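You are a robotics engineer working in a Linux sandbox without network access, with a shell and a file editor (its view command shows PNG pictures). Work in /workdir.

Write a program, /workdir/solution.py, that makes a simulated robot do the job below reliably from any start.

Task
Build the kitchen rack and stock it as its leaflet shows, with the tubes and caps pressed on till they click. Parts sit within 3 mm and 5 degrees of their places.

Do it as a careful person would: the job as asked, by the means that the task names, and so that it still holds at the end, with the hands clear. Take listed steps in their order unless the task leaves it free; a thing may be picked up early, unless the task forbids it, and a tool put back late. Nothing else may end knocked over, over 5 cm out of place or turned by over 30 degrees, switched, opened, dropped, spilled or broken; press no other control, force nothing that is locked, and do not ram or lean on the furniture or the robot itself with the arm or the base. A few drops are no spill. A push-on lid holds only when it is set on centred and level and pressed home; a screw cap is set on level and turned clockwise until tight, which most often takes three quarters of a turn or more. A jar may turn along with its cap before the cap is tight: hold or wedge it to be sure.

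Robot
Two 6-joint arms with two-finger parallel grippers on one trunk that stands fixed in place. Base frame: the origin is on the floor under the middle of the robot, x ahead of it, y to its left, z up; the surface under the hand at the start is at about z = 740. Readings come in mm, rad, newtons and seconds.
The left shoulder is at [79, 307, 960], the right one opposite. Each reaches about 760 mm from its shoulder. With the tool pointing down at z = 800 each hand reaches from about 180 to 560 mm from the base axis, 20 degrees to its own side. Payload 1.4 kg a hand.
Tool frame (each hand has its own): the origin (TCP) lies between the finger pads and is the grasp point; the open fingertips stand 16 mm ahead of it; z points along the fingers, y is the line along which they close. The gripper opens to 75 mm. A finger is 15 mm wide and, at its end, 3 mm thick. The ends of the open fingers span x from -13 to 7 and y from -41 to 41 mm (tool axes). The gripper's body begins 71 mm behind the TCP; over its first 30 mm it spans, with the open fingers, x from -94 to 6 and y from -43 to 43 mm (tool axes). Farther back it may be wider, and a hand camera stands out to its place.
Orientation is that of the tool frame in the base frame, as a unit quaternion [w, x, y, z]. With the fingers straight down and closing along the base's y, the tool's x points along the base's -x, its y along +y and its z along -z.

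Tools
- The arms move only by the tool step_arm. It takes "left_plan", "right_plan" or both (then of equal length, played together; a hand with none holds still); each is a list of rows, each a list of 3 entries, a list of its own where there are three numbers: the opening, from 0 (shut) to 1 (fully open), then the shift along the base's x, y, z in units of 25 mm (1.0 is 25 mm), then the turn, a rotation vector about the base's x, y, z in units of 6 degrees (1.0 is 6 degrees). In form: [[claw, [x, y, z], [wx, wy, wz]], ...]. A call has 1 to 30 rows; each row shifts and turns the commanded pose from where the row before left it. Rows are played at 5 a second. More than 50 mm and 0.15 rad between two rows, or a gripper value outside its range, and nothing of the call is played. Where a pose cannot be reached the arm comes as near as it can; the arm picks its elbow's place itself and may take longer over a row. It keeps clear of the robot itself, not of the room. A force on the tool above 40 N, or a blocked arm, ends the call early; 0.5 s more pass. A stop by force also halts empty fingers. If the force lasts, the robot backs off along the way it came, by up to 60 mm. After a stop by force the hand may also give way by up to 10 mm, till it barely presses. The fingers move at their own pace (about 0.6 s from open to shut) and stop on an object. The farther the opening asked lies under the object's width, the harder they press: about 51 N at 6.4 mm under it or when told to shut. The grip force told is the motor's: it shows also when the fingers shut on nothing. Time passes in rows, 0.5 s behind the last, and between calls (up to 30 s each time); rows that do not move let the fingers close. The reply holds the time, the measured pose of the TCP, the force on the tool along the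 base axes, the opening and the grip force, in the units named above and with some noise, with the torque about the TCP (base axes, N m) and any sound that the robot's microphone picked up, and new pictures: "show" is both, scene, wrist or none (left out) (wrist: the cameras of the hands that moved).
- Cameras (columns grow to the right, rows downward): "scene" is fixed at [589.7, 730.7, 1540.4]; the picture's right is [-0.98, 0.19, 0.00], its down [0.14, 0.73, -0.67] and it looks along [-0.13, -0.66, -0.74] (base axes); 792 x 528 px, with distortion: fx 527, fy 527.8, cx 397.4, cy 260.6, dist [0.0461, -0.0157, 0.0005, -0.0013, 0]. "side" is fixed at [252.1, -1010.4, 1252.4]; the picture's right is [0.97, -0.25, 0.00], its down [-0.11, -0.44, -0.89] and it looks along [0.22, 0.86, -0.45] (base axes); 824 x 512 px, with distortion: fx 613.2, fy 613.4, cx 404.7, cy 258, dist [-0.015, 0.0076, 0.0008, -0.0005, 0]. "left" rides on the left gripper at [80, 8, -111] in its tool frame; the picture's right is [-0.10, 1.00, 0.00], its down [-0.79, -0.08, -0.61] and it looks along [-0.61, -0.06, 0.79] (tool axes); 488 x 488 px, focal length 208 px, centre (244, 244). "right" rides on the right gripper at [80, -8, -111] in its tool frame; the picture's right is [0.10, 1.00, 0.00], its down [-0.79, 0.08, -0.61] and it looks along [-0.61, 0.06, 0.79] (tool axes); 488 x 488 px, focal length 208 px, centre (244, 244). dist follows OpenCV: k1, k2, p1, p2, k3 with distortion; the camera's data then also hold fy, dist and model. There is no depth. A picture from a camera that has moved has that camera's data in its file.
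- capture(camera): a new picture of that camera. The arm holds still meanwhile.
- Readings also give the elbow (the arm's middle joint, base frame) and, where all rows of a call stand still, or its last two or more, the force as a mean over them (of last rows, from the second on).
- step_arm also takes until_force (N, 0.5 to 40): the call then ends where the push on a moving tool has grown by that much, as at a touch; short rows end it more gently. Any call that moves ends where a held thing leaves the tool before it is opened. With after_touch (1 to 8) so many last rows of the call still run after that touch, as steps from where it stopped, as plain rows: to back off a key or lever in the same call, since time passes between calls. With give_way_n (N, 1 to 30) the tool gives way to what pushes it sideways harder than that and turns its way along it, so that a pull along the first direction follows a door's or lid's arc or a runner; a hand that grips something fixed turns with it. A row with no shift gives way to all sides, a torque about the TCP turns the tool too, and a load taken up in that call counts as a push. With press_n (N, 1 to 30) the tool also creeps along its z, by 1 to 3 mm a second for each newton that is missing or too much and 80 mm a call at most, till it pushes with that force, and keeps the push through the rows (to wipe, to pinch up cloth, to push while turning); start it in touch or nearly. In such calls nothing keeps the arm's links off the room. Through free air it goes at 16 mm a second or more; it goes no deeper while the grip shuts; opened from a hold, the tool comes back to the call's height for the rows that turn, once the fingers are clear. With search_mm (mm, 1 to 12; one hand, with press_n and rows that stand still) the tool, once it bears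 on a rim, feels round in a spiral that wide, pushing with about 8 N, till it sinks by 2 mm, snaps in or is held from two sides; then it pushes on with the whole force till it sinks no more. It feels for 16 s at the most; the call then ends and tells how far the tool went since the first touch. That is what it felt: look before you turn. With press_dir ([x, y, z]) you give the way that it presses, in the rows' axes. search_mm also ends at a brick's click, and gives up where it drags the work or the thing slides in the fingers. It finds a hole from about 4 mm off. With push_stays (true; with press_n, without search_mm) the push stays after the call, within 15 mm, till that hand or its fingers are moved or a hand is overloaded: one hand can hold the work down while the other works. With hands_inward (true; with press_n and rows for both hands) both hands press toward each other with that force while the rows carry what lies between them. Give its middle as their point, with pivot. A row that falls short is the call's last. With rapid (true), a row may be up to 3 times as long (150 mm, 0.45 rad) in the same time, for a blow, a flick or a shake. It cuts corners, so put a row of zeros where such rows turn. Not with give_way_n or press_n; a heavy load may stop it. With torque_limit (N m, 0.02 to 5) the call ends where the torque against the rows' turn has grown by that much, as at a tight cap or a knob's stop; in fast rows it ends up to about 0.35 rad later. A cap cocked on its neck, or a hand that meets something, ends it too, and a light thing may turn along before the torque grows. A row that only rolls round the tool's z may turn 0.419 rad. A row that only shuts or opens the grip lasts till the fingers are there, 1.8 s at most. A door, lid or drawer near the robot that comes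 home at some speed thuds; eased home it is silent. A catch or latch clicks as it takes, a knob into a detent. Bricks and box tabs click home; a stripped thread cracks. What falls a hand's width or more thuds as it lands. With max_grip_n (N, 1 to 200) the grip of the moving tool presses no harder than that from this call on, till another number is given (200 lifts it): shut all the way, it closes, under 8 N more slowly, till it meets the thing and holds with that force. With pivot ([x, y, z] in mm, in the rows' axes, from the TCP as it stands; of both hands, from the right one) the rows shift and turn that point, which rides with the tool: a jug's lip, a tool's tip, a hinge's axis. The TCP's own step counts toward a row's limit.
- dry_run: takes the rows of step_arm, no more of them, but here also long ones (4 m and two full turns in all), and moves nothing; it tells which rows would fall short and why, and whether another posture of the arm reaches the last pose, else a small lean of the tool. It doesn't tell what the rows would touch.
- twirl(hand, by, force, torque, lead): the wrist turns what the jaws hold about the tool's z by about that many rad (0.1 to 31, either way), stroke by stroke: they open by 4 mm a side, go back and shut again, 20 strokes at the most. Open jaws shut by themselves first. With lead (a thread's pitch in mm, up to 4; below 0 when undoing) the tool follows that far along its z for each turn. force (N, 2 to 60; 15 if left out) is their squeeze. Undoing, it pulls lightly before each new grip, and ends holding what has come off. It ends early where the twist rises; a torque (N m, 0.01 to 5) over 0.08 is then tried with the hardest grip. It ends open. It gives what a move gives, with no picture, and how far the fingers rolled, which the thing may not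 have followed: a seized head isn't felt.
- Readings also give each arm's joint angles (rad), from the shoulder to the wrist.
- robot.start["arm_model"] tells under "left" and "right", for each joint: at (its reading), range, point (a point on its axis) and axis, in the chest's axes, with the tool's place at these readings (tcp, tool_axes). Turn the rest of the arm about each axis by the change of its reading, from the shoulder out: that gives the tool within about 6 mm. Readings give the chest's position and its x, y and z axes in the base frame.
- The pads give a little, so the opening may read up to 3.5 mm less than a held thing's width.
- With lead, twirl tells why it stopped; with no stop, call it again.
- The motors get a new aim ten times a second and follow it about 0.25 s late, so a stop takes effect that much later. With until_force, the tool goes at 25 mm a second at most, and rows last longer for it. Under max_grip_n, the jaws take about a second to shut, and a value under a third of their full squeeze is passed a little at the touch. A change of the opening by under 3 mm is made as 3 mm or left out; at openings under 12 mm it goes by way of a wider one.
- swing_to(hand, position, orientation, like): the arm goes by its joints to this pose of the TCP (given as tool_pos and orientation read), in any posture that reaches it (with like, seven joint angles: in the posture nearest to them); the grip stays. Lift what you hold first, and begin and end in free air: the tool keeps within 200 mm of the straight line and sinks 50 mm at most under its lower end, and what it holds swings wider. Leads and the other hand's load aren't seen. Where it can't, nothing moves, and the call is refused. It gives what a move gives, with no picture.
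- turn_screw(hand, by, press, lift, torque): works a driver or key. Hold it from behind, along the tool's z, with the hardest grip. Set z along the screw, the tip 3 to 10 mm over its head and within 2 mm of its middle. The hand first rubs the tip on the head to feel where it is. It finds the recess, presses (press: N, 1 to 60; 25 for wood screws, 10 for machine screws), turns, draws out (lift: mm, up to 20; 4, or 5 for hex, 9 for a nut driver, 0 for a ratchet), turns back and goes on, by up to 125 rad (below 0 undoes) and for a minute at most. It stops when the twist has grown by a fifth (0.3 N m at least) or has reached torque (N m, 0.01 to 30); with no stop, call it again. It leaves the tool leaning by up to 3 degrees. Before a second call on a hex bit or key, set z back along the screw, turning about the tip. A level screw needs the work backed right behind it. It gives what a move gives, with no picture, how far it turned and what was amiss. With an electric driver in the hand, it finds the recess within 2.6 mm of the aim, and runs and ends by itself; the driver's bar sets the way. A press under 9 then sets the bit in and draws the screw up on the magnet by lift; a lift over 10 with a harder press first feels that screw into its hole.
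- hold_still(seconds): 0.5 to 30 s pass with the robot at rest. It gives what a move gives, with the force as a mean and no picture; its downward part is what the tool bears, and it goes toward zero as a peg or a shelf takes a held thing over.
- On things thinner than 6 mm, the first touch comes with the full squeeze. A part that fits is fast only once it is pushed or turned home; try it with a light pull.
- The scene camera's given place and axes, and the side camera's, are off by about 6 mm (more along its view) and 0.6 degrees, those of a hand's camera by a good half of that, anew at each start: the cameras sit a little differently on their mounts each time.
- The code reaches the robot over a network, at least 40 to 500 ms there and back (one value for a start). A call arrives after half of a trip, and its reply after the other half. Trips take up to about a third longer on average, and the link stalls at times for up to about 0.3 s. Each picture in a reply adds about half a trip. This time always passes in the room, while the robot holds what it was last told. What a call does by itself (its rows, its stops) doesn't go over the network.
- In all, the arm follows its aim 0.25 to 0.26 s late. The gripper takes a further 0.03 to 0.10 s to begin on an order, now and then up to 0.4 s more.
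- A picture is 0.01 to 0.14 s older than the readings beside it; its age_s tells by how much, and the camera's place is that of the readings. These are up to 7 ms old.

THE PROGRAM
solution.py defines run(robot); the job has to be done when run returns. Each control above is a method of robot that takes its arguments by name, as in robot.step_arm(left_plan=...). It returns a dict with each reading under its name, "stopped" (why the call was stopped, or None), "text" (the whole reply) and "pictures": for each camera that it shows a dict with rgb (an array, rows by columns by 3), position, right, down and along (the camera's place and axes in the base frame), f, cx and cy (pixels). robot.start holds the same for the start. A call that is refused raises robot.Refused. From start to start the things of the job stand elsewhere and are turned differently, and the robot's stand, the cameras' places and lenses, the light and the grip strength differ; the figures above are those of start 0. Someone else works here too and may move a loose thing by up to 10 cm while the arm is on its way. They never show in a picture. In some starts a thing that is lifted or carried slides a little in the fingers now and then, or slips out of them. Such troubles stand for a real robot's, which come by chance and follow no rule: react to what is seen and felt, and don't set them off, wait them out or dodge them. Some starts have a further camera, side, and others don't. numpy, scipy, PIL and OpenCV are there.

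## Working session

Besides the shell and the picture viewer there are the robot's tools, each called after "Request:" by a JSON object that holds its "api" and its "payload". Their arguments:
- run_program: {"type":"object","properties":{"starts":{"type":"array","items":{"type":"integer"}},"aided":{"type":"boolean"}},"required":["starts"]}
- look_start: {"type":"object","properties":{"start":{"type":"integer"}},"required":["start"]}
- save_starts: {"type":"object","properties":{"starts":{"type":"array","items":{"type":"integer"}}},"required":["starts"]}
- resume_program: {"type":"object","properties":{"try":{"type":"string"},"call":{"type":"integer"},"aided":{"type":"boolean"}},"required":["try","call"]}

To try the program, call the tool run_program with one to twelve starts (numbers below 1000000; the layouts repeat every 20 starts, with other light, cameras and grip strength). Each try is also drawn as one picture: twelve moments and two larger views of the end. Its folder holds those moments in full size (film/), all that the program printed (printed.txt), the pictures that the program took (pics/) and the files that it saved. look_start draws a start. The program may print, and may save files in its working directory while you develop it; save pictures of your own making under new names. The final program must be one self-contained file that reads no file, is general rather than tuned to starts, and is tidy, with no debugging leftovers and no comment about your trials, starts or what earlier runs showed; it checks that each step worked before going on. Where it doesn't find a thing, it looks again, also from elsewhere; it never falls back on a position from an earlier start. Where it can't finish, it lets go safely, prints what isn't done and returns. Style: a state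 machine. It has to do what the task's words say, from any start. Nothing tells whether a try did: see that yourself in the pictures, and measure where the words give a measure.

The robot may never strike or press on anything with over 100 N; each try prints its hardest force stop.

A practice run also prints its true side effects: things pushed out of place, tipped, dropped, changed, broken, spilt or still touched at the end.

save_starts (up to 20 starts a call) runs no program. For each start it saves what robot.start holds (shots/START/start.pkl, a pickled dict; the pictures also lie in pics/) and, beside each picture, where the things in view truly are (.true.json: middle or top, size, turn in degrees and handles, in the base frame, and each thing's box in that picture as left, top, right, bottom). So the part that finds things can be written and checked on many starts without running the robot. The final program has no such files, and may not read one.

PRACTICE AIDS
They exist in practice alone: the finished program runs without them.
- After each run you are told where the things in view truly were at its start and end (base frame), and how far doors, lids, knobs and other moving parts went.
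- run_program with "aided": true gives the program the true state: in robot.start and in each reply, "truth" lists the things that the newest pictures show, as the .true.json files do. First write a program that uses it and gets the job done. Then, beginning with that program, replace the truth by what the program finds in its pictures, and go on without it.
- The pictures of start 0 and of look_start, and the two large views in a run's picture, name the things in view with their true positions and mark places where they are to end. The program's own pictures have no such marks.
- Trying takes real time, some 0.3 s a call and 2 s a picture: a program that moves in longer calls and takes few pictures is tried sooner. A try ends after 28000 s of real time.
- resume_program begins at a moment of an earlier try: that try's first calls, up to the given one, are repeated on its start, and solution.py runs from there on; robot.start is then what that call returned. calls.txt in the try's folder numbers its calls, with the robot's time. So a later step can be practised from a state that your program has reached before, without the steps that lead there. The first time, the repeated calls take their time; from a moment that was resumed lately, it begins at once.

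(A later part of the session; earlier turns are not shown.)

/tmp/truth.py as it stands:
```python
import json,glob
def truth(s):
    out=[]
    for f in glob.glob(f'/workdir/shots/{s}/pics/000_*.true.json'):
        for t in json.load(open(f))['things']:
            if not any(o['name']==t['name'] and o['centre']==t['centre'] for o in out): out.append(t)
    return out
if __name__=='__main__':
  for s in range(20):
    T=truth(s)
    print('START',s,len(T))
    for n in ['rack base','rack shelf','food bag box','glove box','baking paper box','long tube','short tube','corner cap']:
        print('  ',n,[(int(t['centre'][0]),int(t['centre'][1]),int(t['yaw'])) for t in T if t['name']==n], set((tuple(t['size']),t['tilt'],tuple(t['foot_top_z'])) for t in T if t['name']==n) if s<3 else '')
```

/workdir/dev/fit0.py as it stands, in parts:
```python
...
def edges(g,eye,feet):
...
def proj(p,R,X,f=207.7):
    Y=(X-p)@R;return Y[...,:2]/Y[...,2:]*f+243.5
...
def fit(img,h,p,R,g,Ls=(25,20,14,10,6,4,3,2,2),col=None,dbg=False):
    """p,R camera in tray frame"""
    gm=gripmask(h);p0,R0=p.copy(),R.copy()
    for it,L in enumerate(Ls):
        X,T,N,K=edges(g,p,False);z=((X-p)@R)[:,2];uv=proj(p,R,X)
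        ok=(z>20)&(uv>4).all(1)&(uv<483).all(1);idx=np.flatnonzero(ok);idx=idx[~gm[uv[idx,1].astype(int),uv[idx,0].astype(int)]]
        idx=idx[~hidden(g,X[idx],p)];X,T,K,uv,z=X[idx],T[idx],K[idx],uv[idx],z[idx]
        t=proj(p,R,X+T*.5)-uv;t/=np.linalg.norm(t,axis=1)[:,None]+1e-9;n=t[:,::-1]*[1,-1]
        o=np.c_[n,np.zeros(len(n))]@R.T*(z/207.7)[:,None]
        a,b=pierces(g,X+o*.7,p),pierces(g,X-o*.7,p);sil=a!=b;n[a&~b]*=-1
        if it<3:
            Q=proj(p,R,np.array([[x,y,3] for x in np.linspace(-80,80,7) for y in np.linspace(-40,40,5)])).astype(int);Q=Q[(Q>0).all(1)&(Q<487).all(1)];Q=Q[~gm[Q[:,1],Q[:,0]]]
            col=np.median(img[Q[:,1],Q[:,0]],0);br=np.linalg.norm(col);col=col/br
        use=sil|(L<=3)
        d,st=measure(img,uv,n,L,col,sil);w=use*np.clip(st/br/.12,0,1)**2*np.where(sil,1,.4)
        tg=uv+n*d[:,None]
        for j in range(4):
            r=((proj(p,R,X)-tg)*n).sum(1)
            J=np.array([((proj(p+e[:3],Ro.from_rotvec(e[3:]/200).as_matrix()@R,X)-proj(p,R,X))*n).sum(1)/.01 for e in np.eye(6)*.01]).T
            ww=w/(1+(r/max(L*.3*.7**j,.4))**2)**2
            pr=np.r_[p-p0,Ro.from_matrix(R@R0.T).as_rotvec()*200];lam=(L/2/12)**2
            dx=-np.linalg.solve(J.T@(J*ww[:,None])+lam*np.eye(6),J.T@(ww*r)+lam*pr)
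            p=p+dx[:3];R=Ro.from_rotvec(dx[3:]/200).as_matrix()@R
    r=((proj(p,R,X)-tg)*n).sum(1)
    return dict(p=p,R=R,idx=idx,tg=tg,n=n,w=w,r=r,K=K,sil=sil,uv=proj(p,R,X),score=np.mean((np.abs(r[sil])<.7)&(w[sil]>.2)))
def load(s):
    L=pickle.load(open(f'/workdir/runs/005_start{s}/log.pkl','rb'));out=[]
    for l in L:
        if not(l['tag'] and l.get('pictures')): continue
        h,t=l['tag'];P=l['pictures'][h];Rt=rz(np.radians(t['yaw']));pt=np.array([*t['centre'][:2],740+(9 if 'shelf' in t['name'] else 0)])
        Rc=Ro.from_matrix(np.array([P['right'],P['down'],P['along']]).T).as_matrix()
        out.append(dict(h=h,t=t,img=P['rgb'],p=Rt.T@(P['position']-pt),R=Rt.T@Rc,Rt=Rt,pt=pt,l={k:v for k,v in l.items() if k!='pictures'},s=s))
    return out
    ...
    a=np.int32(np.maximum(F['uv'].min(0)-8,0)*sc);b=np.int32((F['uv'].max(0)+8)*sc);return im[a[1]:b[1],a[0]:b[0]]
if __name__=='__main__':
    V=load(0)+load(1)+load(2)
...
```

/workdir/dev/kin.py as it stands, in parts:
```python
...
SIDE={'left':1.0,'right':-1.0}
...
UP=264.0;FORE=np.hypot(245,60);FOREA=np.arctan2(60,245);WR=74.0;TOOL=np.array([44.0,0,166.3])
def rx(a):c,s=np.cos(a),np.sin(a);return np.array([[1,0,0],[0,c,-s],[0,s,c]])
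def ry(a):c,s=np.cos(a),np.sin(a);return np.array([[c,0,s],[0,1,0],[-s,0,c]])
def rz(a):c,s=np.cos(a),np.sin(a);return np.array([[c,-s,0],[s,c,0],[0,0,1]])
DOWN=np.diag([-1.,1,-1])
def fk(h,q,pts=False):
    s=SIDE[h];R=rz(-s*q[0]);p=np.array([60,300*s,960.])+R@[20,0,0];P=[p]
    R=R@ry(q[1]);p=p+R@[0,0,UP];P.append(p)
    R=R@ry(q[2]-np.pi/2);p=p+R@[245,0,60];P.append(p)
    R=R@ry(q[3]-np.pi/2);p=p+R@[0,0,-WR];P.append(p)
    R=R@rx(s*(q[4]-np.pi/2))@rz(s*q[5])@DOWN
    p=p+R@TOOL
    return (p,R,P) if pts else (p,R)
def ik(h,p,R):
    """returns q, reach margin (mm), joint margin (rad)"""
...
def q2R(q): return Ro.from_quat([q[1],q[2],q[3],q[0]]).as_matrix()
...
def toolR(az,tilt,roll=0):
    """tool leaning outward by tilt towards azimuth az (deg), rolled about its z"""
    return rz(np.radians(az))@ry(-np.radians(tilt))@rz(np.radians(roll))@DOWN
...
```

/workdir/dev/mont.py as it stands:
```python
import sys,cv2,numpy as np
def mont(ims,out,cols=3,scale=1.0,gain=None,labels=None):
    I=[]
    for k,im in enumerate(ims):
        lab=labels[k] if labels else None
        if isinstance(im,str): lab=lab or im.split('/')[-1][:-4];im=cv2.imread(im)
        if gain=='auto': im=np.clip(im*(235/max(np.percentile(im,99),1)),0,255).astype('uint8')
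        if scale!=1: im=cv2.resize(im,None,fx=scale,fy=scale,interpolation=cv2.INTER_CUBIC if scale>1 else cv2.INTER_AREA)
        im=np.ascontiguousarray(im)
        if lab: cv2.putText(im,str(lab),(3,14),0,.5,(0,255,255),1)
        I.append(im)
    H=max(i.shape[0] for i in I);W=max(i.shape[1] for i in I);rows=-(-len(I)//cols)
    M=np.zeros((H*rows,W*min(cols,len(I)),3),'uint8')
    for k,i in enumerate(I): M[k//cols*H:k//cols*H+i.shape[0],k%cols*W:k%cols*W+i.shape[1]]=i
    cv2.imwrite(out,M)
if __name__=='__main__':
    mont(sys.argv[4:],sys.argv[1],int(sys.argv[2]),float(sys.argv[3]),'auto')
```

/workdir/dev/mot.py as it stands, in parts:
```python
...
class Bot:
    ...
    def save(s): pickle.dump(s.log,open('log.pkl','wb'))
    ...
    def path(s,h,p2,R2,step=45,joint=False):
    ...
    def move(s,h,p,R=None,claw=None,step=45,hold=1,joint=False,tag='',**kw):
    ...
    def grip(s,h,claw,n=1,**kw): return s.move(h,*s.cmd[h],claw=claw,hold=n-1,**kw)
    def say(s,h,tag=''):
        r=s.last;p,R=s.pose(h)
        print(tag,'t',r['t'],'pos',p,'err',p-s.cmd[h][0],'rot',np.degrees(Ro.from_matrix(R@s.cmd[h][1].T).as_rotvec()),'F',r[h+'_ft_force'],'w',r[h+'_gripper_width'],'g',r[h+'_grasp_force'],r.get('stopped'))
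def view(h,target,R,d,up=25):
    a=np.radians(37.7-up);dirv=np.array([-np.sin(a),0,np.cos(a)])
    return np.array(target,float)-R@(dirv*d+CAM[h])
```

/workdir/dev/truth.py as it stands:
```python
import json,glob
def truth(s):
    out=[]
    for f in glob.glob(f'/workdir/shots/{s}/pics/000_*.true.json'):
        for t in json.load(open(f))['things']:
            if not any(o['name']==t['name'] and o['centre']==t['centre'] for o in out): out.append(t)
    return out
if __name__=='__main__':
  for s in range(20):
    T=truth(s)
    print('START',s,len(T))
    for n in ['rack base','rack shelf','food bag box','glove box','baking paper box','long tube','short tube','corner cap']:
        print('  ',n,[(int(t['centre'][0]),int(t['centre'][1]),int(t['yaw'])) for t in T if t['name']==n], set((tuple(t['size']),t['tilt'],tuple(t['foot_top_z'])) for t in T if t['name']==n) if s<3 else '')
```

View /tmp/a.png

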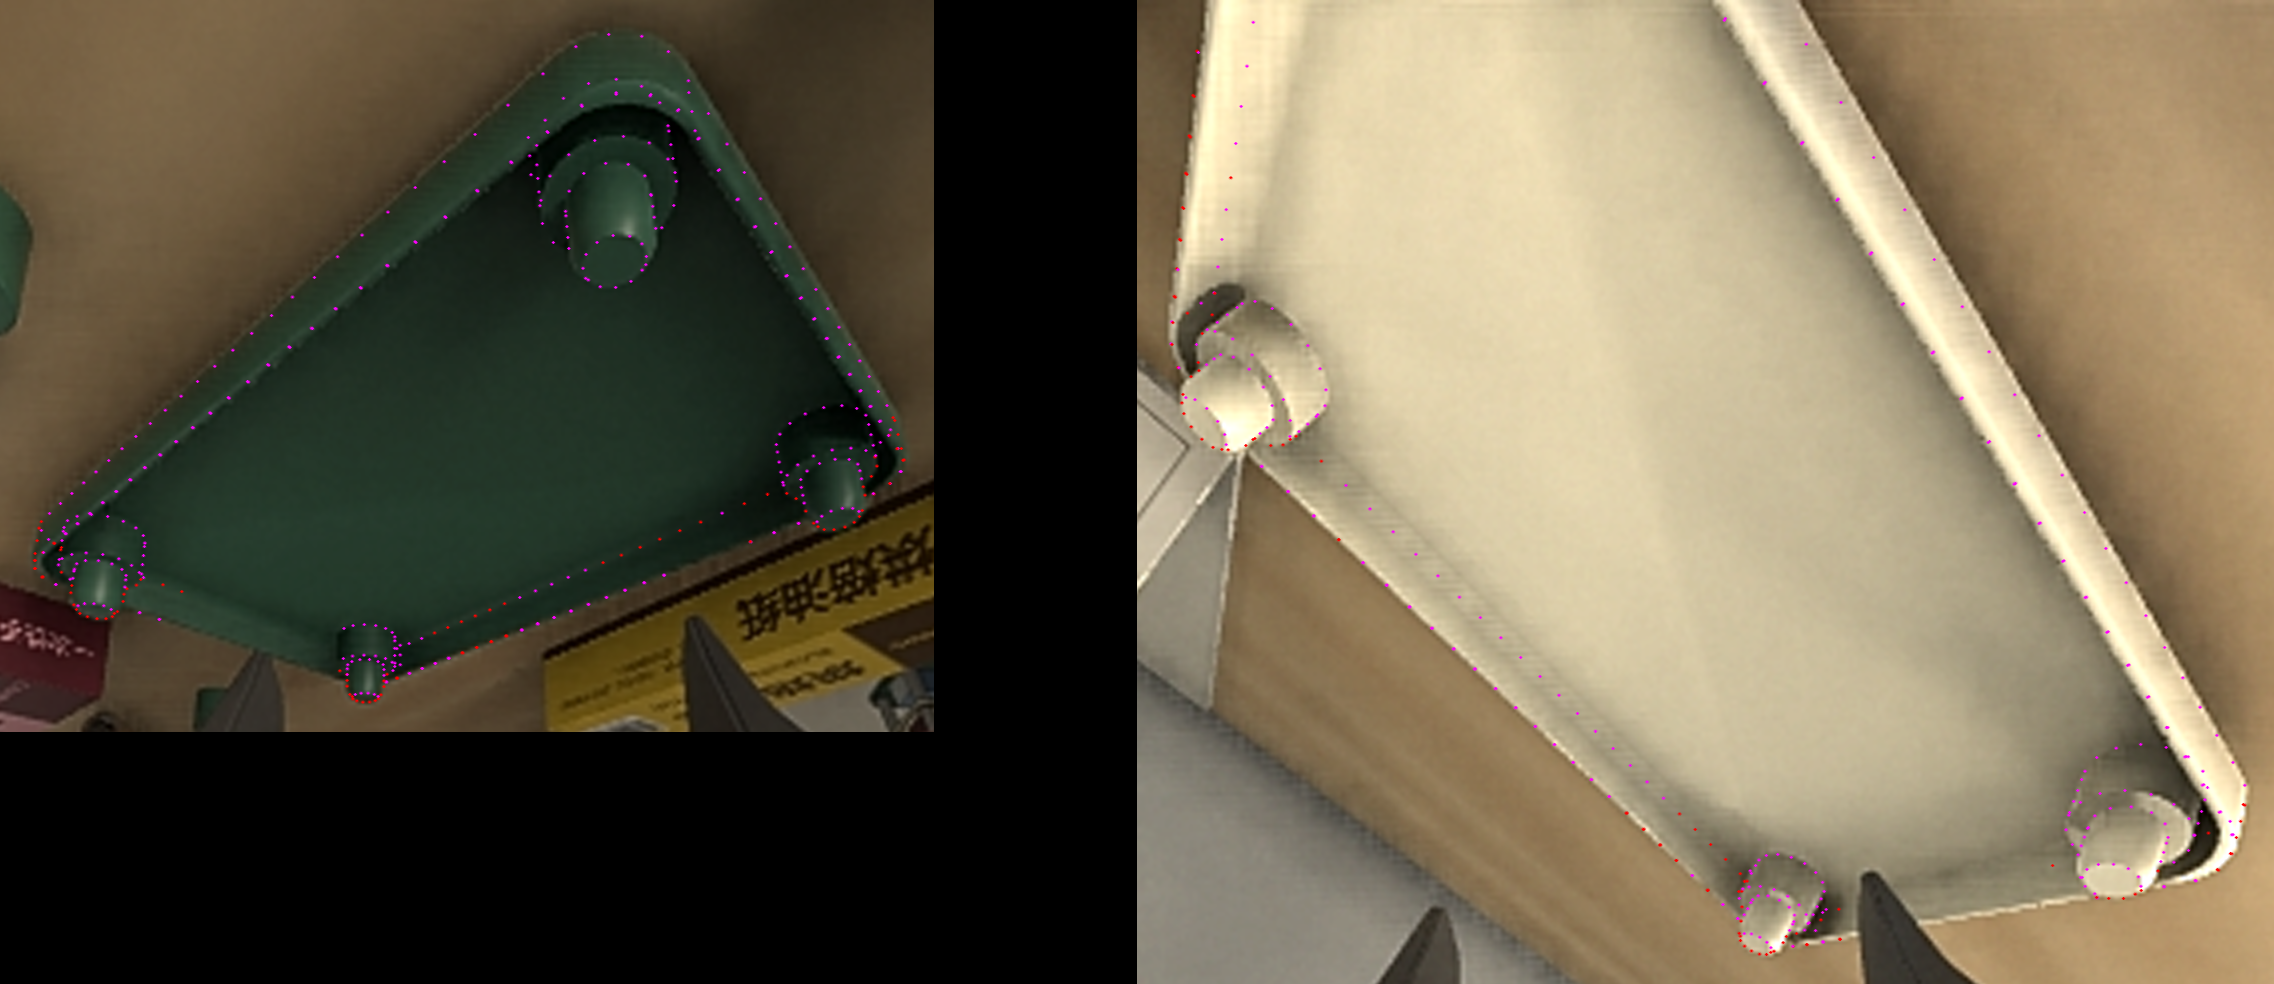

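```bash
cd /workdir/dev && sed -i 's/^G=dict.*/G=dict(H=18.,wall=2.5,floor=4.,rc=14.,px=97.,py=57.,rb=12.,hb=18.,rp=7.6,hp=32.,rt=5.5,hc=28.5,rf=7.5,rft=5.,hf=12.,ins=1.,zb=1.,A=115.,B=75.)/; s/740+(9 if .shelf. in t\[.name.\] else 0)/740+(12 if "shelf" in t["name"] else 3)/; s/use=sil|(L<=3)/use=sil|((L<=3)\&(K!=0)\&((K!=1)|(((X-p)[:,:2]*N[idx][:,:2]).sum(1)<0)))/' fit0.py && python3 fit0.py >/dev/null && cat > cal0.py <<'E'
from fit0 import *
from scipy.optimize import least_squares
V=pickle.load(open('/tmp/V.pkl','rb'))
for s in (0,1,2):
  for h in SIDE:
    W=[v for v in V if v['s']==s and v['h']==h and v['F']['score']>.6]
    print(s,h,len(W))
    for v in W[:12] if s==0 else W[:5]:
        l=v['l'];q=np.delete(l[h+'_joint angles'],2);pt,Rt=np.array(l[h+'_tool_pos']),q2R(l[h+'_orientation'])
        pc,Rc=v['Rt']@v['p']+v['pt'],v['Rt']@v['R'];pf,Rf=v['Rt']@v['F']['p']+v['pt'],v['Rt']@v['F']['R']
        D=Rf@Rc.T;ptrue=pf+D@(pt-pc);Rtrue=D@Rt
        print(np.degrees(q).round(),'dp',(ptrue-pt).round(1),'drot tool',np.degrees(Ro.from_matrix(Rt.T@Rtrue).as_rotvec()).round(1),'dq',np.degrees(ik(h,ptrue,Rtrue)[0]-ik(h,pt,Rt)[0]).round(1))
E
python3 cal0.py
```

```text
0 left 24
[ 47.  43.  77.  33. 111.  35.] dp [-8.9  2.  -1.6] drot tool [-0.8  2.2 -0.7] dq [ 0.3  0.2 -0.7  3.  -0.5  1.9]
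[ 33.  40.  83.  23.  82. -12.] dp [-2.6  9.9 -4.3] drot tool [-0.1  0.8 -3.2] dq [-1.  -0.6  1.8 -0.3 -0.3  2.3]
[ 45.  22.  96.  27. 104.  23.] dp [-8.3  5.1 -4.5] drot tool [-0.8 -0.  -3. ] dq [ 0.3 -1.7  3.3 -1.2  1.   3.4]
[ 32.  28.  91.  29.  77. -38.] dp [ 0.   9.  -4.9] drot tool [ 0.2  0.4 -3. ] dq [-1.2 -0.1  1.  -0.2 -0.6  1.8]
[ 43.  38.  95.   4. 104.  33.] dp [-5.4  5.  -4.3] drot tool [-0.9  0.  -2.9] dq [ 0.1 -0.9  2.4 -1.   0.8  3.1]
[ 28.  35.  95.  13.  64. -65.] dp [-1.9  9.7 -4.7] drot tool [-0.1  0.9 -3.5] dq [-0.8 -0.3  1.  -0.1  0.4  2.6]
[ 51.  23. 103.  22. 111. -16.] dp [-3.2  9.1 -3. ] drot tool [-0.4  0.9 -3. ] dq [-0.6 -1.   1.8 -0.2  0.3  2.8]
[41. 34. 81. 37. 96. 10.] dp [-5.9  6.2 -1.1] drot tool [-0.8  0.6 -3.2] dq [-0.1 -1.4  2.3 -0.2  0.6  3.1]
[ 21.  46.  58.  56.  56. -72.] dp [-0.9 11.7 -1.9] drot tool [-0.3  0.9 -3.7] dq [-1.  -0.5  1.   0.2  0.6  2.5]
[ 45.  25.  95.  27. 111.  72.] dp [-5.8  2.1 -3.8] drot tool [-0.5 -0.7 -3. ] dq [ 0.6 -1.   2.5 -0.9  1.2  3.7]
[ 32.  44.  71.  32.  72. -25.] dp [-2.1  9.2 -5.7] drot tool [-0.   0.2 -2.9] dq [-1.  -0.9  2.7 -1.4 -0.5  2. ]
[ 39.  44.  61.  53.  92. -33.] dp [-3.1  8.6 -2.7] drot tool [-0.1  0.8 -3.4] dq [-0.6 -1.1  2.3 -0.6  0.3  2.8]
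0 right 26
[ 17.  18. 100.  28.  82.  41.] dp [ 1.5 -3.7  1. ] drot tool [ 1.6 -0.5 -0.7] dq [ 0.1  0.3 -1.3  1.6  1.6 -0.7]
[ 39.  53.  48.  72. 122.  78.] dp [-0.3 -0.5  5.5] drot tool [ 0.4 -2.4 -1.1] dq [ 0.8  0.4 -1.5  1.5  2.5 -0.2]
[ 13.  61.  36.  78.  61. -79.] dp [-2.3 -0.3  0.4] drot tool [-1.5  1.8  0.2] dq [ 0.5  3.8 -7.8  5.8  1.5 -0.2]
[ 27.  46.  60.  63.  86. -61.] dp [-3.2  0.2  2.6] drot tool [-0.   2.1 -0.7] dq [ 0.9  0.4 -1.1  1.7  2.   0.1]
[ 35.  36.  85.  35. 112.  40.] dp [-0.  -1.7  3.4] drot tool [ 1.8 -1.  -1. ] dq [ 0.6  0.2 -1.   1.4  2.3 -0.2]
[25. 42. 81. 29. 92. 22.] dp [-0.4 -0.9  2.6] drot tool [ 1.8 -0.4 -1. ] dq [ 0.7 -0.1 -0.6  1.   2.2 -0.4]
[ 13.  50.  54.  70.  65. -76.] dp [-1.9 -0.   2.1] drot tool [-1.1  2.3 -0.2] dq [ 0.8  1.6 -3.6  3.5  2.  -0.1]
[28. 25. 85. 49. 91.  3.] dp [-0.  -2.6  1.6] drot tool [ 1.8  0.3 -0.8] dq [ 0.5  0.1 -0.5  0.8  1.9 -0.4]
[ 18.  32.  96.  29.  65. -61.] dp [-3.  -0.6  2.1] drot tool [-0.3  2.3 -0.6] dq [ 0.8 -0.2 -0.9  2.2  2.2 -0.4]
[ 11.  39.  94.  21.  45. -54.] dp [-1.8  0.2  0.7] drot tool [-0.3  2.5  0. ] dq [ 0.7  0.1 -1.7  3.3  2.1 -0.7]
[ 17.  47.  70.  50.  55. -68.] dp [-2.1 -1.   1.6] drot tool [-0.7  2.4  0.2] dq [ 0.7  0.7 -2.3  3.   2.2 -0.1]
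[ 18.  44.  69.  47.  64. -49.] dp [-2.3 -4.7  0.9] drot tool [ 0.1  1.9 -0.2] dq [ 0.1  0.  -0.8  2.   1.6 -0.6]
1 left 19
[ 15.  53.  52.  66.  67. -74.] dp [-6.4  8.2 -4.4] drot tool [ 3.7  1.4 -2. ] dq [-0.6  4.  -6.8  7.3  0.3 -0.3]
[16. 48. 67. 44. 88. 31.] dp [-3.   2.7 -6.4] drot tool [-2.8  2.6 -1. ] dq [ 0.1  3.2 -5.   5.5  1.1  1. ]
[ 31.  29. 100.  25. 111.  36.] dp [-7.7 10.5 -9.3] drot tool [-1.3  3.3  0.7] dq [-1.1  0.8 -0.1  2.6 -1.4 -0.5]
[ 17.  26. 105.  15.  82. -12.] dp [ -4.2   1.4 -10.3] drot tool [ 0.4  4.2 -0.8] dq [ 0.2  2.8 -3.3  4.8  0.6  0.4]
[ 29.   9. 114.  23. 104.  23.] dp [ -3.8   9.5 -13.2] drot tool [-0.8  3.4 -0.3] dq [-1.5  1.6 -0.1  1.7 -1.5 -0.2]
1 right 22
[ 48.  34.  82.  29. 111.  45.] dp [-6.8  6.1  2.1] drot tool [-3.1 -0.8  0.6] dq [ 0.6 -2.3  4.3 -4.8 -1.3  0.1]
[ 41.  55.  45.  47.  88. -15.] dp [-6.8  3.8  5.3] drot tool [-1.4 -3.2 -0.2] dq [ 0.1 -5.   9.  -6.8 -2.1  0. ]
[44. 53. 61. 39. 94.  7.] dp [-5.4  4.6  3.1] drot tool [-2.2 -2.   0.4] dq [ 0.1 -2.7  5.  -4.5 -1.9  0.4]
[40. 37. 86. 22. 93.  4.] dp [-8.1  3.6  6.9] drot tool [-1.9 -2.3  0. ] dq [ 0.4 -3.   4.3 -3.7 -1.5  0.2]
[ 49.  31. 110.  -7. 110.  46.] dp [-10.7   4.1   7. ] drot tool [-3.1 -0.3  0.4] dq [ 0.7 -2.3  3.5 -3.6 -1.5  0.1]
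2 left 9
[ 20.  63.  33.  75.  67. -74.] dp [ 0.1 -1.1  4.3] drot tool [-0.7  0.1  0.1] dq [ 0.2 -1.2  1.5 -1.   0.3  0.4]
[ 35.  33.  93.  27. 111.  36.] dp [-2.1 -5.4 11.4] drot tool [ 1.4 -2.6 -1.2] dq [ 0.9 -2.8  2.7 -2.8  0.8  0.9]
[ 21.  31.  98.  18.  82. -12.] dp [ 2.3 -0.9  6.5] drot tool [ 0.1 -3.  -0.6] dq [-0.4 -1.8  2.5 -3.7 -0.9  0.7]
[ 33.  13. 108.  24. 104.  23.] dp [-2.6  1.7 11.5] drot tool [ 1.8 -3.1 -2.4] dq [-0.3 -4.   3.8 -3.5 -0.6  1.3]
[ 22.  61.  34.  77.  79. -53.] dp [ 0.7 -4.   5.1] drot tool [-1.8 -0.5 -0.2] dq [ 0.6 -2.5  3.7 -3.1  0.7  1.1]
2 right 11
[ 45.  49.  52.  52. 111.  34.] dp [-3.7  8.1  5.2] drot tool [-0.7 -2.5 -0.9] dq [ 1.3 -1.9  3.1 -3.4  1.4 -0.6]
[ 34.  19. 119. -10.  89.  -3.] dp [-2.9  4.2  9. ] drot tool [ 0.8 -2.  -2.3] dq [ 1.4 -1.6  1.4 -1.9  1.8 -1.4]
[ 25.  53.  53.  47.  57. -47.] dp [ 1.6 -0.3  4.2] drot tool [ 1.1 -0.5 -2.9] dq [ 0.1 -1.8  2.8 -2.4  0.3 -2.1]
[ -2.  45.  69.  24.  81. -21.] dp [-2.6 -0.6  8.7] drot tool [ 1.1 -1.5 -1.6] dq [ 0.2 -2.6  3.5 -2.7  0.6 -1.2]
[-1. 46. 68. 25. 87. 48.] dp [-2.   2.6  9.1] drot tool [-1.2 -2.1 -2. ] dq [ 0.6 -2.6  3.6 -3.3  1.1 -1.4]
```

```bash
cd /workdir/dev && cat > cal1.py <<'E'
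from fit0 import *
from scipy.optimize import least_squares
V=pickle.load(open('/tmp/V.pkl','rb'))
def chain(h,q):
    s=SIDE[h];R=rz(-s*q[0]);p0=np.array([60,300*s,960.]);p=p0+R@[20,0,0];P=[p0,p];A=[np.array([0,0,-s]),R[:,1],R[:,1],R[:,1]]
    R=R@ry(q[1]);p=p+R@[0,0,UP];P.append(p)
    R=R@ry(q[2]-np.pi/2);p=p+R@[245,0,60];P.append(p)
    R=R@ry(q[3]-np.pi/2);p=p+R@[0,0,-WR];P+=[p,p];A.append(s*R[:,0])
    R=R@rx(s*(q[4]-np.pi/2));A.append(s*R[:,2]);R=R@rz(s*q[5])@DOWN
    return np.array(P),np.array(A),p+R@TOOL,R
def grav(h,q):
    P,A,p,R=chain(h,q)
    M=[(1.4,(P[1]+P[2])/2,1),(1.0,(P[2]+P[3])/2,2),(.45,(P[3]+P[4])/2,3),(.4,P[4],4),(.7,P[4]+R@[8,0,75],5)]
    return np.array([sum(m*np.cross(c-P[j],[0,0,-9.81e-3])@A[j] for m,c,k in M if k>=j) for j in range(6)])
def prep(s,h):
    W=[v for v in V if v['s']==s and v['h']==h];out=[];qp=None
    for v in W:
        l=v['l'];pt,Rt=np.array(l[h+'_tool_pos']),q2R(l[h+'_orientation']);q=np.delete(l[h+'_joint angles'],2)
        qc=ik(h,*l['cmd'][h])[0]
        v['dir']=np.sign(q-qp) if qp is not None else 0*q;qp=q;v['q']=q;v['qc']=qc;v['tau']=grav(h,q)
        pc,Rc=v['Rt']@v['p']+v['pt'],v['Rt']@v['R'];v['pm'],v['Rm']=Rt.T@(pc-pt),Rt.T@Rc
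        F=v['F']
        if F['score']<.55: continue
        p,R,n=F['p'],F['R'],F['n'];X=edges(G,p,0)[0][F['idx']];u0=proj(p,R,X)
        J=np.array([((proj(p+e[:3],Ro.from_rotvec(e[3:]/200).as_matrix()@R,X)-u0)*n).sum(1)/.01 for e in np.eye(6)*.01]).T
        w=F['w']/(1+(F['r']/.5)**2)**2;H=J.T@(J*w[:,None])/w.sum()*20/.3**2
        v['L']=np.linalg.cholesky(H).T;out.append(v)
    return out
def run(W,h,terms,pr=False):
    sig={'off':np.radians([2]*6),'mount':np.array([3,3,3,.01,.01,.01]),'obj':np.array([.4,.4,.005,.4,.4,.005]),'flex':np.array([1e-9,.005,.005,.02,.02,.02]),'play':np.radians([1]*6),'gplay':np.radians([1]*6),'tool':np.array([3,3,3,.04,.04,.04]),'scale':np.array([.02]*6),'base':np.array([3,3,3,.01,.01,.01]),'sin':np.radians([1]*6),'cos':np.radians([1]*6)}
    S=np.concatenate([sig[t] for t in terms])
    def res(x,raw=False):
        a={t:np.zeros(6) for t in sig};a.update({t:(x*S)[6*i:6*i+6] for i,t in enumerate(terms)});out=[];rw=[]
        for v in W:
            q=v['q']+a['off']+a['flex']*v['tau']-a['play']*v['dir']+a['gplay']*np.tanh(v['tau']/.05)+a['scale']*(v['q']-[.5,.7,1.3,.6,1.57,0])+a['sin']*np.sin(2*v['q'])+a['cos']*np.cos(2*v['q'])
            p,R=fk(h,q);p=p+R@a['tool'][:3];R=R@Ro.from_rotvec(a['tool'][3:]).as_matrix()
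            Rb=Ro.from_rotvec(a['base'][3:]).as_matrix();o=np.array([60,300*SIDE[h],920]);p=Rb@(p-o)+o+a['base'][:3];R=Rb@R
            pc=p+R@(v['pm']+a['mount'][:3]);Rc=R@Ro.from_rotvec(a['mount'][3:]).as_matrix()@v['Rm']
            o=a['obj'][:3] if 'base' in v['t']['name'] else a['obj'][3:];Rt=rz(o[2])@v['Rt'];pt=v['pt']+[o[0],o[1],0]
            d=np.r_[Rt.T@(pc-pt)-v['F']['p'],Ro.from_matrix(Rt.T@Rc@v['F']['R'].T).as_rotvec()*200]
            out.append(v['L']@d);rw.append(np.r_[d[:3]+np.cross(d[3:]/200,-v['F']['p']),np.degrees(d[3:]/200)])
        return (np.array(rw),a) if raw else np.r_[np.concatenate(out),x]
    r=least_squares(res,np.zeros(len(S)),loss='soft_l1',f_scale=3);rw,a=res(r.x,True)
    if pr:
        for t in terms: print('     ',t,np.degrees(a[t]) if t in('off','flex','play','gplay','scale','sin','cos') else a[t]*[1,1,1,57,57,57] if t!='obj' else a[t])
    return round(2*r.cost/len(W)/6,1),np.median(np.abs(rw),0)*1.48
if __name__=='__main__':
  for s,h in((0,'left'),(0,'right'),(1,'left'),(1,'right')):
    W=prep(s,h);print(s,h,len(W))
    b=['off','mount','obj']
    for t in (b,b+['flex'],b+['play'],b+['gplay'],b+['tool'],b+['scale'],b+['base'],b+['sin','cos'],b+['flex','play'],b+['flex','play','gplay','tool']):
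        print('  ',t[3:],*run(W,h,t,len(t)==7))
E
time python3 cal1.py
```

```text
0 left 25
   [] 19.6 [1.12 1.58 1.8  0.45 0.38 0.43]
   ['flex'] 19.1 [1.04 1.64 1.96 0.4  0.39 0.44]
   ['play'] 16.9 [1.01 1.46 1.5  0.57 0.39 0.45]
   ['gplay'] 19.3 [1.12 1.6  2.07 0.4  0.47 0.48]
   ['tool'] 19.6 [1.12 1.58 1.81 0.45 0.38 0.43]
   ['scale'] 19.0 [1.02 1.63 1.85 0.35 0.38 0.42]
   ['base'] 16.5 [1.43 1.28 1.25 0.4  0.23 0.4 ]
   ['sin', 'cos'] 17.6 [0.9  0.76 1.59 0.49 0.38 0.41]
   ['flex', 'play'] 16.5 [0.82 1.61 1.24 0.49 0.4  0.42]
      off [-0.18  0.81 -0.87  0.07  0.22  1.27]
      mount [ 2.01  0.08 -2.72  0.12 -0.08 -0.12]
      obj [-0.21 -3.46  0.   -1.89  2.18  0.  ]
      flex [ 0.   -0.03  0.19 -0.21 -0.42 -0.06]
      play [0.09 0.07 0.   0.02 0.14 0.07]
      gplay [-0.    0.2  -0.22  0.01  0.07 -0.35]
      tool [ 2.    0.02 -2.73 -0.1   0.23 -1.68]
   ['flex', 'play', 'gplay', 'tool'] 16.4 [0.72 1.62 1.23 0.47 0.4  0.48]
0 right 26
   [] 16.2 [0.97 0.76 1.12 0.45 0.33 0.18]
   ['flex'] 15.8 [1.15 0.77 1.23 0.35 0.29 0.19]
   ['play'] 13.5 [0.73 0.84 0.66 0.48 0.39 0.2 ]
   ['gplay'] 15.6 [0.82 0.87 1.   0.39 0.33 0.17]
   ['tool'] 16.2 [0.97 0.76 1.13 0.45 0.33 0.18]
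   ['scale'] 15.8 [1.07 0.83 1.06 0.35 0.33 0.21]
   ['base'] 15.1 [0.91 0.7  0.89 0.44 0.24 0.16]
   ['sin', 'cos'] 15.3 [0.86 0.76 0.75 0.39 0.33 0.21]
   ['flex', 'play'] 13.3 [0.62 0.73 0.72 0.42 0.37 0.21]
      off [ 0.8   0.02 -0.08  1.12  2.28  0.14]
      mount [-1.63  0.44 -1.77 -0.28 -0.09  0.18]
      obj [-3.    0.6  -0.   -0.23 -0.93  0.  ]
      flex [ 0.    0.02 -0.04 -0.02  0.47  0.29]
      play [0.04 0.08 0.   0.02 0.02 0.02]
      gplay [ 0.    0.01 -0.02  0.07 -0.06  0.55]
      tool [-1.63  0.44 -1.77  0.09  0.14 -0.01]
   ['flex', 'play', 'gplay', 'tool'] 13.0 [0.43 0.73 0.66 0.41 0.39 0.2 ]
1 left 19
   [] 22.6 [0.9  1.15 1.29 0.73 0.69 0.38]
   ['flex'] 21.3 [0.76 1.32 1.06 0.51 0.67 0.31]
   ['play'] 17.2 [1.03 0.76 0.68 0.64 0.75 0.26]
   ['gplay'] 22.4 [0.86 1.28 1.07 0.77 0.66 0.33]
   ['tool'] 22.6 [0.9  1.15 1.29 0.73 0.69 0.38]
   ['scale'] 18.3 [0.75 0.63 0.91 0.6  0.62 0.35]
   ['base'] 16.5 [0.51 1.08 0.69 0.54 0.27 0.23]
   ['sin', 'cos'] 17.0 [0.65 1.38 0.8  0.58 0.77 0.29]
   ['flex', 'play'] 16.7 [0.99 0.72 0.67 0.53 0.76 0.24]
      off [-0.21  0.11  0.27  2.62 -0.15  0.15]
      mount [-0.58 -1.66  2.03  0.31  0.11 -0.06]
      obj [-10.34  -3.71  -0.01  -9.29   4.55  -0.01]
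      flex [ 0.   -0.01 -0.03  0.61  1.52 -0.04]
      play [0.16 0.14 0.08 0.04 0.23 0.  ]
      gplay [-0.    0.03  0.07  0.56 -0.15 -0.28]
      tool [-0.56 -1.66  2.04 -0.1   0.26  0.54]
   ['flex', 'play', 'gplay', 'tool'] 16.3 [1.15 0.65 0.73 0.49 0.68 0.22]
1 right 23
   [] 26.0 [1.26 2.24 2.05 0.42 0.38 0.24]
   ['flex'] 24.1 [1.15 1.77 2.06 0.65 0.43 0.3 ]
   ['play'] 25.1 [0.98 2.34 2.07 0.52 0.37 0.26]
   ['gplay'] 25.9 [1.32 2.29 2.13 0.47 0.39 0.22]
   ['tool'] 26.0 [1.26 2.22 2.04 0.41 0.38 0.24]
   ['scale'] 23.4 [1.15 2.28 2.11 0.6  0.47 0.29]
   ['base'] 16.6 [1.16 0.77 0.71 0.37 0.25 0.26]
   ['sin', 'cos'] 22.5 [1.1  1.47 2.87 0.67 0.4  0.38]
   ['flex', 'play'] 22.5 [0.9  2.33 2.09 0.51 0.46 0.31]
      off [-0.76 -0.61  0.97 -1.66 -2.97  0.01]
      mount [ 0.49  0.97 -4.25 -0.   -0.17 -0.19]
      obj [ 6.26 -0.38  0.    1.78  1.96  0.01]
      flex [-0.    0.08 -0.13 -0.68 -3.18  0.01]
      play [ 0.13  0.07  0.05  0.09  0.1  -0.02]
      gplay [ 0.   -0.15  0.24 -0.42  0.33  0.39]
      tool [ 0.49  0.99 -4.24  0.4   0.04 -0.43]
   ['flex', 'play', 'gplay', 'tool'] 21.5 [0.96 1.69 1.83 0.51 0.37 0.28]
real	1m38.907s
user	1m49.091s
sys	0m0.116s
```

```bash
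cd /workdir/dev && cat > cal2.py <<'E'
from cal1 import *
def rv(w): return Ro.from_rotvec(w).as_matrix()
def lin(W,h):
    """columns: camera displacement in the tray frame, whitened"""
    cols={};y=[];rawA={}
    for v in W:
        P,A,p,R=chain(h,v['q']);pc=v['Rt']@v['p']+v['pt'];Rt=v['Rt'];c={}
        tw=lambda a,o:np.r_[np.cross(a,pc-o),a*200];tr=lambda a:np.r_[a,0,0,0]
        d=np.pi/180
        for j in range(6):
            t=tw(A[j],P[j])*d
            c['off',j]=t*2;c['flex',j]=t*v['tau'][j]*[0,.3,.3,1,1,1][j];c['play',j]=-t*v['dir'][j]*.3;c['gplay',j]=t*np.tanh(v['tau'][j]/.05)*.5
            c['scale',j]=t*(v['q'][j]-[.5,.7,1.3,.6,1.57,0][j]);c['err',j]=t*(v['qc'][j]-v['q'][j])/d*.5
            for k in (1,2,3): c['sin%d'%k,j]=t*np.sin(k*v['q'][j])*.5;c['sin%d'%k,j+6]=t*np.cos(k*v['q'][j])*.5
            c['offtcp',j]=tw(A[j],p)*d*2
        for k in range(3):
            e=np.eye(3)[k]
            c['mount',k]=tr(R[:,k])*3;c['mount',k+3]=tw(R[:,k],pc)*d*.4
            c['baset',k]=tr(e)*5;c['baser',k]=tw(e,P[0])*d*.5;c['toolr',k]=tw(R[:,k],p)*d*2
            u=P[k+2]-P[k+1];c['len',k]=tr(u/np.linalg.norm(u))*3
            for j in (1,2,3,4):
                u=(P[j+1]-P[j]) if j<4 else R[:,2];u=u/np.linalg.norm(u);w=np.cross(u,A[j]);c['twist',2*j-2]=tw(u,P[j])*d*.5;c['twist',2*j-1]=tw(w,P[j])*d*.5
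            for o in (0,1):
                c['obj',k+3*o]=(tr(e)*.35 if k<2 else tw(e,v['pt'])*d*.3)*(('base' in v['t']['name'])==o)
        c['len',3]=tr(A[1])*3
        T=np.kron(np.eye(2),Rt.T)
        y.append(np.r_[v['F']['p']-v['p'],Ro.from_matrix(v['F']['R']@v['R'].T).as_rotvec()*200])
        # second-order safe: nothing
        for k in c: cols.setdefault(k,[]).append(T@c[k])
    return {k:np.array(x) for k,x in cols.items()},np.array(y)
def solve(W,cols,y,terms,pr=False):
    K=[k for k in cols if k[0] in terms];A=np.stack([cols[k] for k in K],-1)
    Ls=[]
    for v in W:
        C=np.linalg.inv(v['L'].T@v['L'])*4+np.diag([.2,.2,.2,.3,.3,.3])**2;Ls.append(np.linalg.cholesky(np.linalg.inv(C)).T)
    Ls=np.array(Ls);Aw=np.einsum('nij,njk->nik',Ls,A);yw=np.einsum('nij,nj->ni',Ls,y);w=np.ones(len(W))
    for it in range(8):
        H=np.einsum('n,nik,nil->kl',w,Aw,Aw)+np.eye(len(K));x=np.linalg.solve(H,np.einsum('n,nik,ni->k',w,Aw,yw))
        c=((Aw@x-yw)**2).sum(1);w=1/(1+c/20)
    ev=20*np.log(1+c/20).sum()+x@x+np.linalg.slogdet(H)[1]
    r=A@x-y;r=np.array([np.r_[d[:3]+np.cross(d[3:]/200,-v['F']['p']),np.degrees(d[3:]/200)] for d,v in zip(r,W)])
    if pr:
        for t in terms: print('      ',t,np.array([a for a,k in zip(x,K) if k[0]==t]))
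    return ev,np.median(np.abs(r),0)*1.48
if __name__=='__main__':
  D=[]
  for s,h in((0,'left'),(0,'right'),(1,'left'),(1,'right')):
    W=prep(s,h);D.append((W,*lin(W,h)))
  allt=sorted({k[0] for k in D[0][1]});cur=['mount','obj']
  for n in range(7):
    sc={t:np.array([solve(*d,cur+[t])[0] for d in D]) for t in allt if t not in cur}
    o=sorted(sc,key=lambda t:sc[t].sum());print([(t,sc[t].round().tolist()) for t in o[:3]]);cur.append(o[0])
  for d in D: print(solve(*d,cur[:7],True))
E
time python3 cal2.py
```

```text
[('sin1', [459.0, 493.0, 503.0, 599.0]), ('off', [474.0, 447.0, 725.0, 660.0]), ('sin2', [484.0, 718.0, 556.0, 716.0])]
[('off', [438.0, 434.0, 424.0, 506.0]), ('offtcp', [422.0, 461.0, 460.0, 548.0]), ('baser', [429.0, 477.0, 487.0, 529.0])]
[('baser', [392.0, 426.0, 379.0, 421.0]), ('baset', [427.0, 436.0, 376.0, 486.0]), ('err', [434.0, 413.0, 412.0, 493.0])]
[('baset', [385.0, 430.0, 353.0, 376.0]), ('err', [381.0, 407.0, 366.0, 432.0]), ('play', [390.0, 409.0, 381.0, 413.0])]
[('err', [374.0, 413.0, 339.0, 389.0]), ('play', [379.0, 415.0, 350.0, 383.0]), ('gplay', [388.0, 427.0, 356.0, 380.0])]
[('gplay', [378.0, 413.0, 342.0, 393.0]), ('len', [379.0, 418.0, 342.0, 389.0]), ('flex', [379.0, 419.0, 343.0, 392.0])]
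[('len', [383.0, 418.0, 345.0, 393.0]), ('twist', [384.0, 414.0, 346.0, 400.0]), ('flex', [384.0, 419.0, 346.0, 396.0])]
       mount [ 1.13  0.4   0.68  0.51 -1.51 -0.5 ]
       obj [ 0.1  -0.05 -0.46  0.48  0.05  0.81]
       sin1 [-0.51 -0.74  0.96 -0.43  0.38 -0.36  0.21 -0.35 -0.32  0.48 -0.17  0.08]
       off [ 0.24 -0.02  0.37  0.12  0.15  1.52]
       baser [-0.11 -1.78 -0.06]
       baset [ 0.66  0.33 -1.04]
       err [-0.67 -0.4  -0.3  -0.22 -0.27 -0.08]
(np.float64(373.7423029714656), array([0.74, 0.69, 0.48, 0.34, 0.29, 0.39]))
       mount [-1.12 -0.87  0.12  0.04 -1.1   0.06]
       obj [-0.09  0.11  0.04 -0.04  0.07  0.45]
       sin1 [-0.22 -0.32  0.49  0.75 -0.12  0.51 -0.26  0.44  0.79  0.54  0.04 -0.1 ]
       off [ 0.45 -0.   -0.12  0.51  1.    0.07]
       baser [ 0.45 -0.97  0.11]
       baset [ 0.24 -0.04 -0.55]
       err [-0.63 -0.45 -0.28 -0.26  0.05 -0.37]
(np.float64(412.978793379041), array([1.01, 0.8 , 0.51, 0.26, 0.16, 0.24]))
       mount [-0.55  0.41 -1.04  0.27 -0.01  0.29]
       obj [ 0.19 -0.05 -0.22  0.23  0.28  0.6 ]
       sin1 [-1.25  0.04 -0.39  0.12 -1.2  -0.38  0.12  0.04  1.    1.63  0.36 -0.08]
       off [-0.03  0.91  0.11  1.86 -0.17  0.09]
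       baser [-0.83 -2.48  0.01]
       baset [ 1.91  0.11 -0.6 ]
       err [-1.85 -0.34 -0.29 -0.25 -0.11 -0.12]
(np.float64(339.3920726361823), array([0.5 , 0.78, 0.41, 0.44, 0.34, 0.18]))
       mount [-0.12  0.32  0.73 -0.03 -1.48 -0.16]
       obj [-0.1  -0.04 -0.19  0.18 -0.26  0.37]
       sin1 [ 0.37 -0.6   1.11 -0.43  0.55 -0.32  0.1  -0.25  0.93 -0.04  0.1   0.04]
       off [-0.27 -0.11  0.31 -1.49 -1.62  0.  ]
       baser [-0.81 -0.92 -0.07]
       baset [-1.97 -0.18  0.34]
       err [-0.36 -0.22 -0.09 -0.04  0.15 -0.13]
(np.float64(388.9476158634176), array([0.85, 0.81, 0.97, 0.4 , 0.24, 0.18]))
real	0m2.672s
user	0m2.571s
sys	0m0.150s
```

```bash
cd /workdir/dev && cat > /tmp/c.py <<'E'
import sys;sys.path.insert(0,'/workdir/dev')
from fit0 import *
from truth import truth
V=pickle.load(open('/tmp/V.pkl','rb'));ims=[];rng=np.random.default_rng(0)
for k in rng.permutation(len(V)):
    v=V[k]
    if v['F']['score']<.6: continue
    p,R=v['Rt']@v['F']['p']+v['pt'],v['Rt']@v['F']['R']
    for t in truth(v['s']):
        if 'tube' not in t['name']: continue
        c=np.array(t['centre']);z=(c-p)@R[:,2];u=proj(p,R,c)
        if 90<z<230 and 55<u[0]<433 and 55<u[1]<220:
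            x,y=u.astype(int);im=np.clip(v['img'][...,::-1]*(235/np.percentile(v['img'],99)),0,255).astype('uint8');ims.append(im[y-55:y+55,x-55:x+55]);break
mont(ims[:18],'/tmp/a.png',6,2.3)
ims=[]
for v in (V[3],V[80]):
    im=np.clip(v['img'][...,::-1]*(330/np.percentile(v['img'],99)),0,255).astype('uint8');ims.append(im[190:360,100:390])
mont(ims,'/tmp/b.png',2,2.7)
E
python3 /tmp/c.py
```

```text
(no output)
```

View /tmp/a.png

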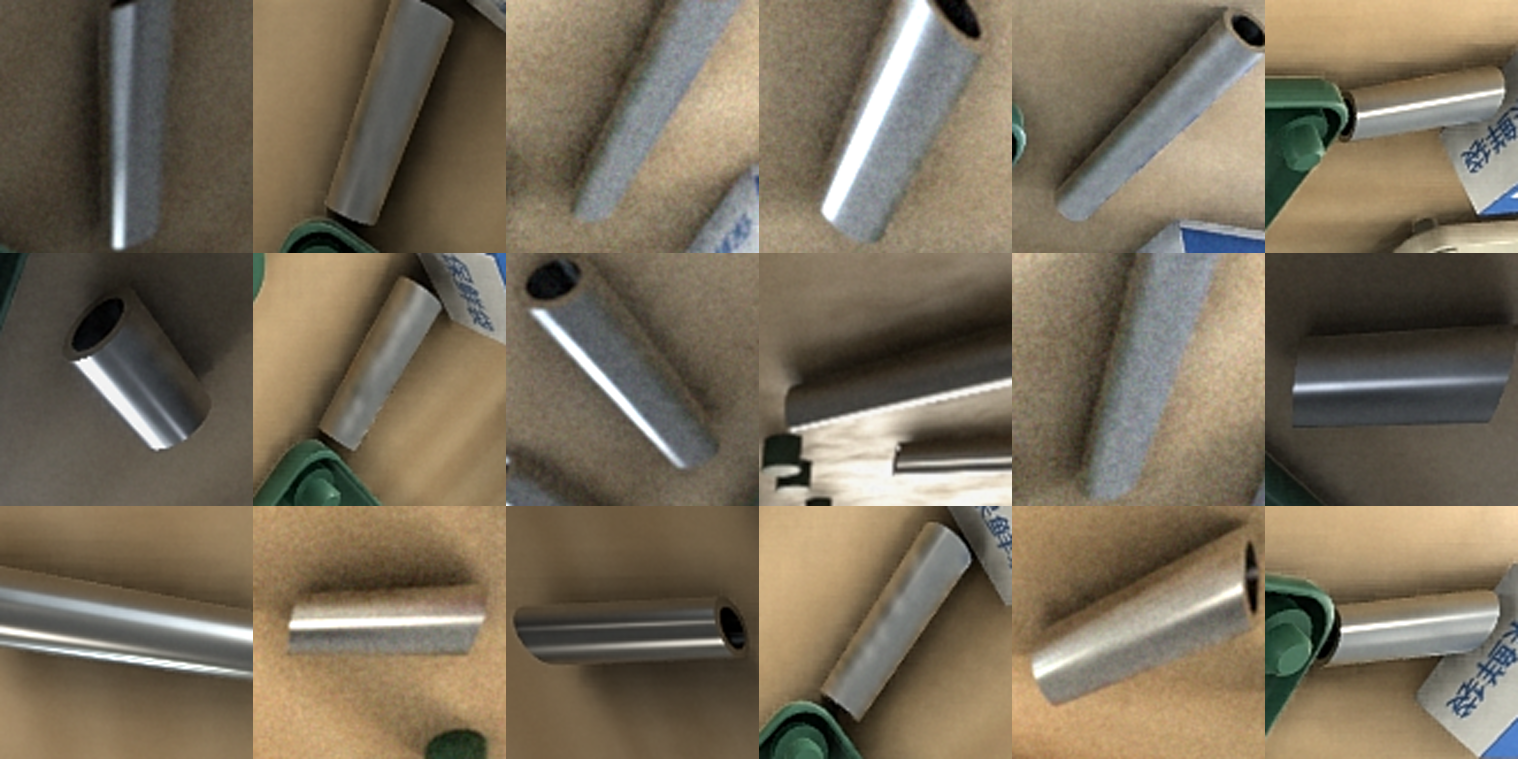

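```bash
cd /workdir && cat > solution.py <<'E'
import sys,time,os
sys.path.insert(0,'/workdir/dev')
from mot import *
def run(robot):
    b=Bot(robot)
    b.move('left',[300,350,1000],toolR(0,0),joint=True)
    # right gripper is the model, left camera looks
    b.move('right',[430,-90,940],toolR(0,0),joint=True,hold=3)
    def look(T,R,d,up,tag):
        b.move('left',view('left',T,R,d,up),R,joint=True,hold=4,show='both',tag=tag);b.say('left');b.say('right')
    T=np.array([460,-90,1000.])
    look(T,toolR(-90,75),290,30,'side')
    look(T+[0,0,-45],toolR(-90,80),215,30,'side close')
    b.move('right',[430,-90,940],toolR(90,0),joint=True,hold=3)
    look([430,-45,1010],toolR(-90,75),300,30,'back')
    b.grip('right',0.3,3)
    look([430,-45,1010],toolR(-90,75),300,30,'back')
    b.grip('right',0,3,show='wrist')
    b.move('left',[300,350,1000],toolR(0,0),joint=True)
    for c in (0,.3,.6,1):
        b.grip('left',c,5,show='wrist',tag='finger')
    b.save()
E
```

```text
(no output)
```

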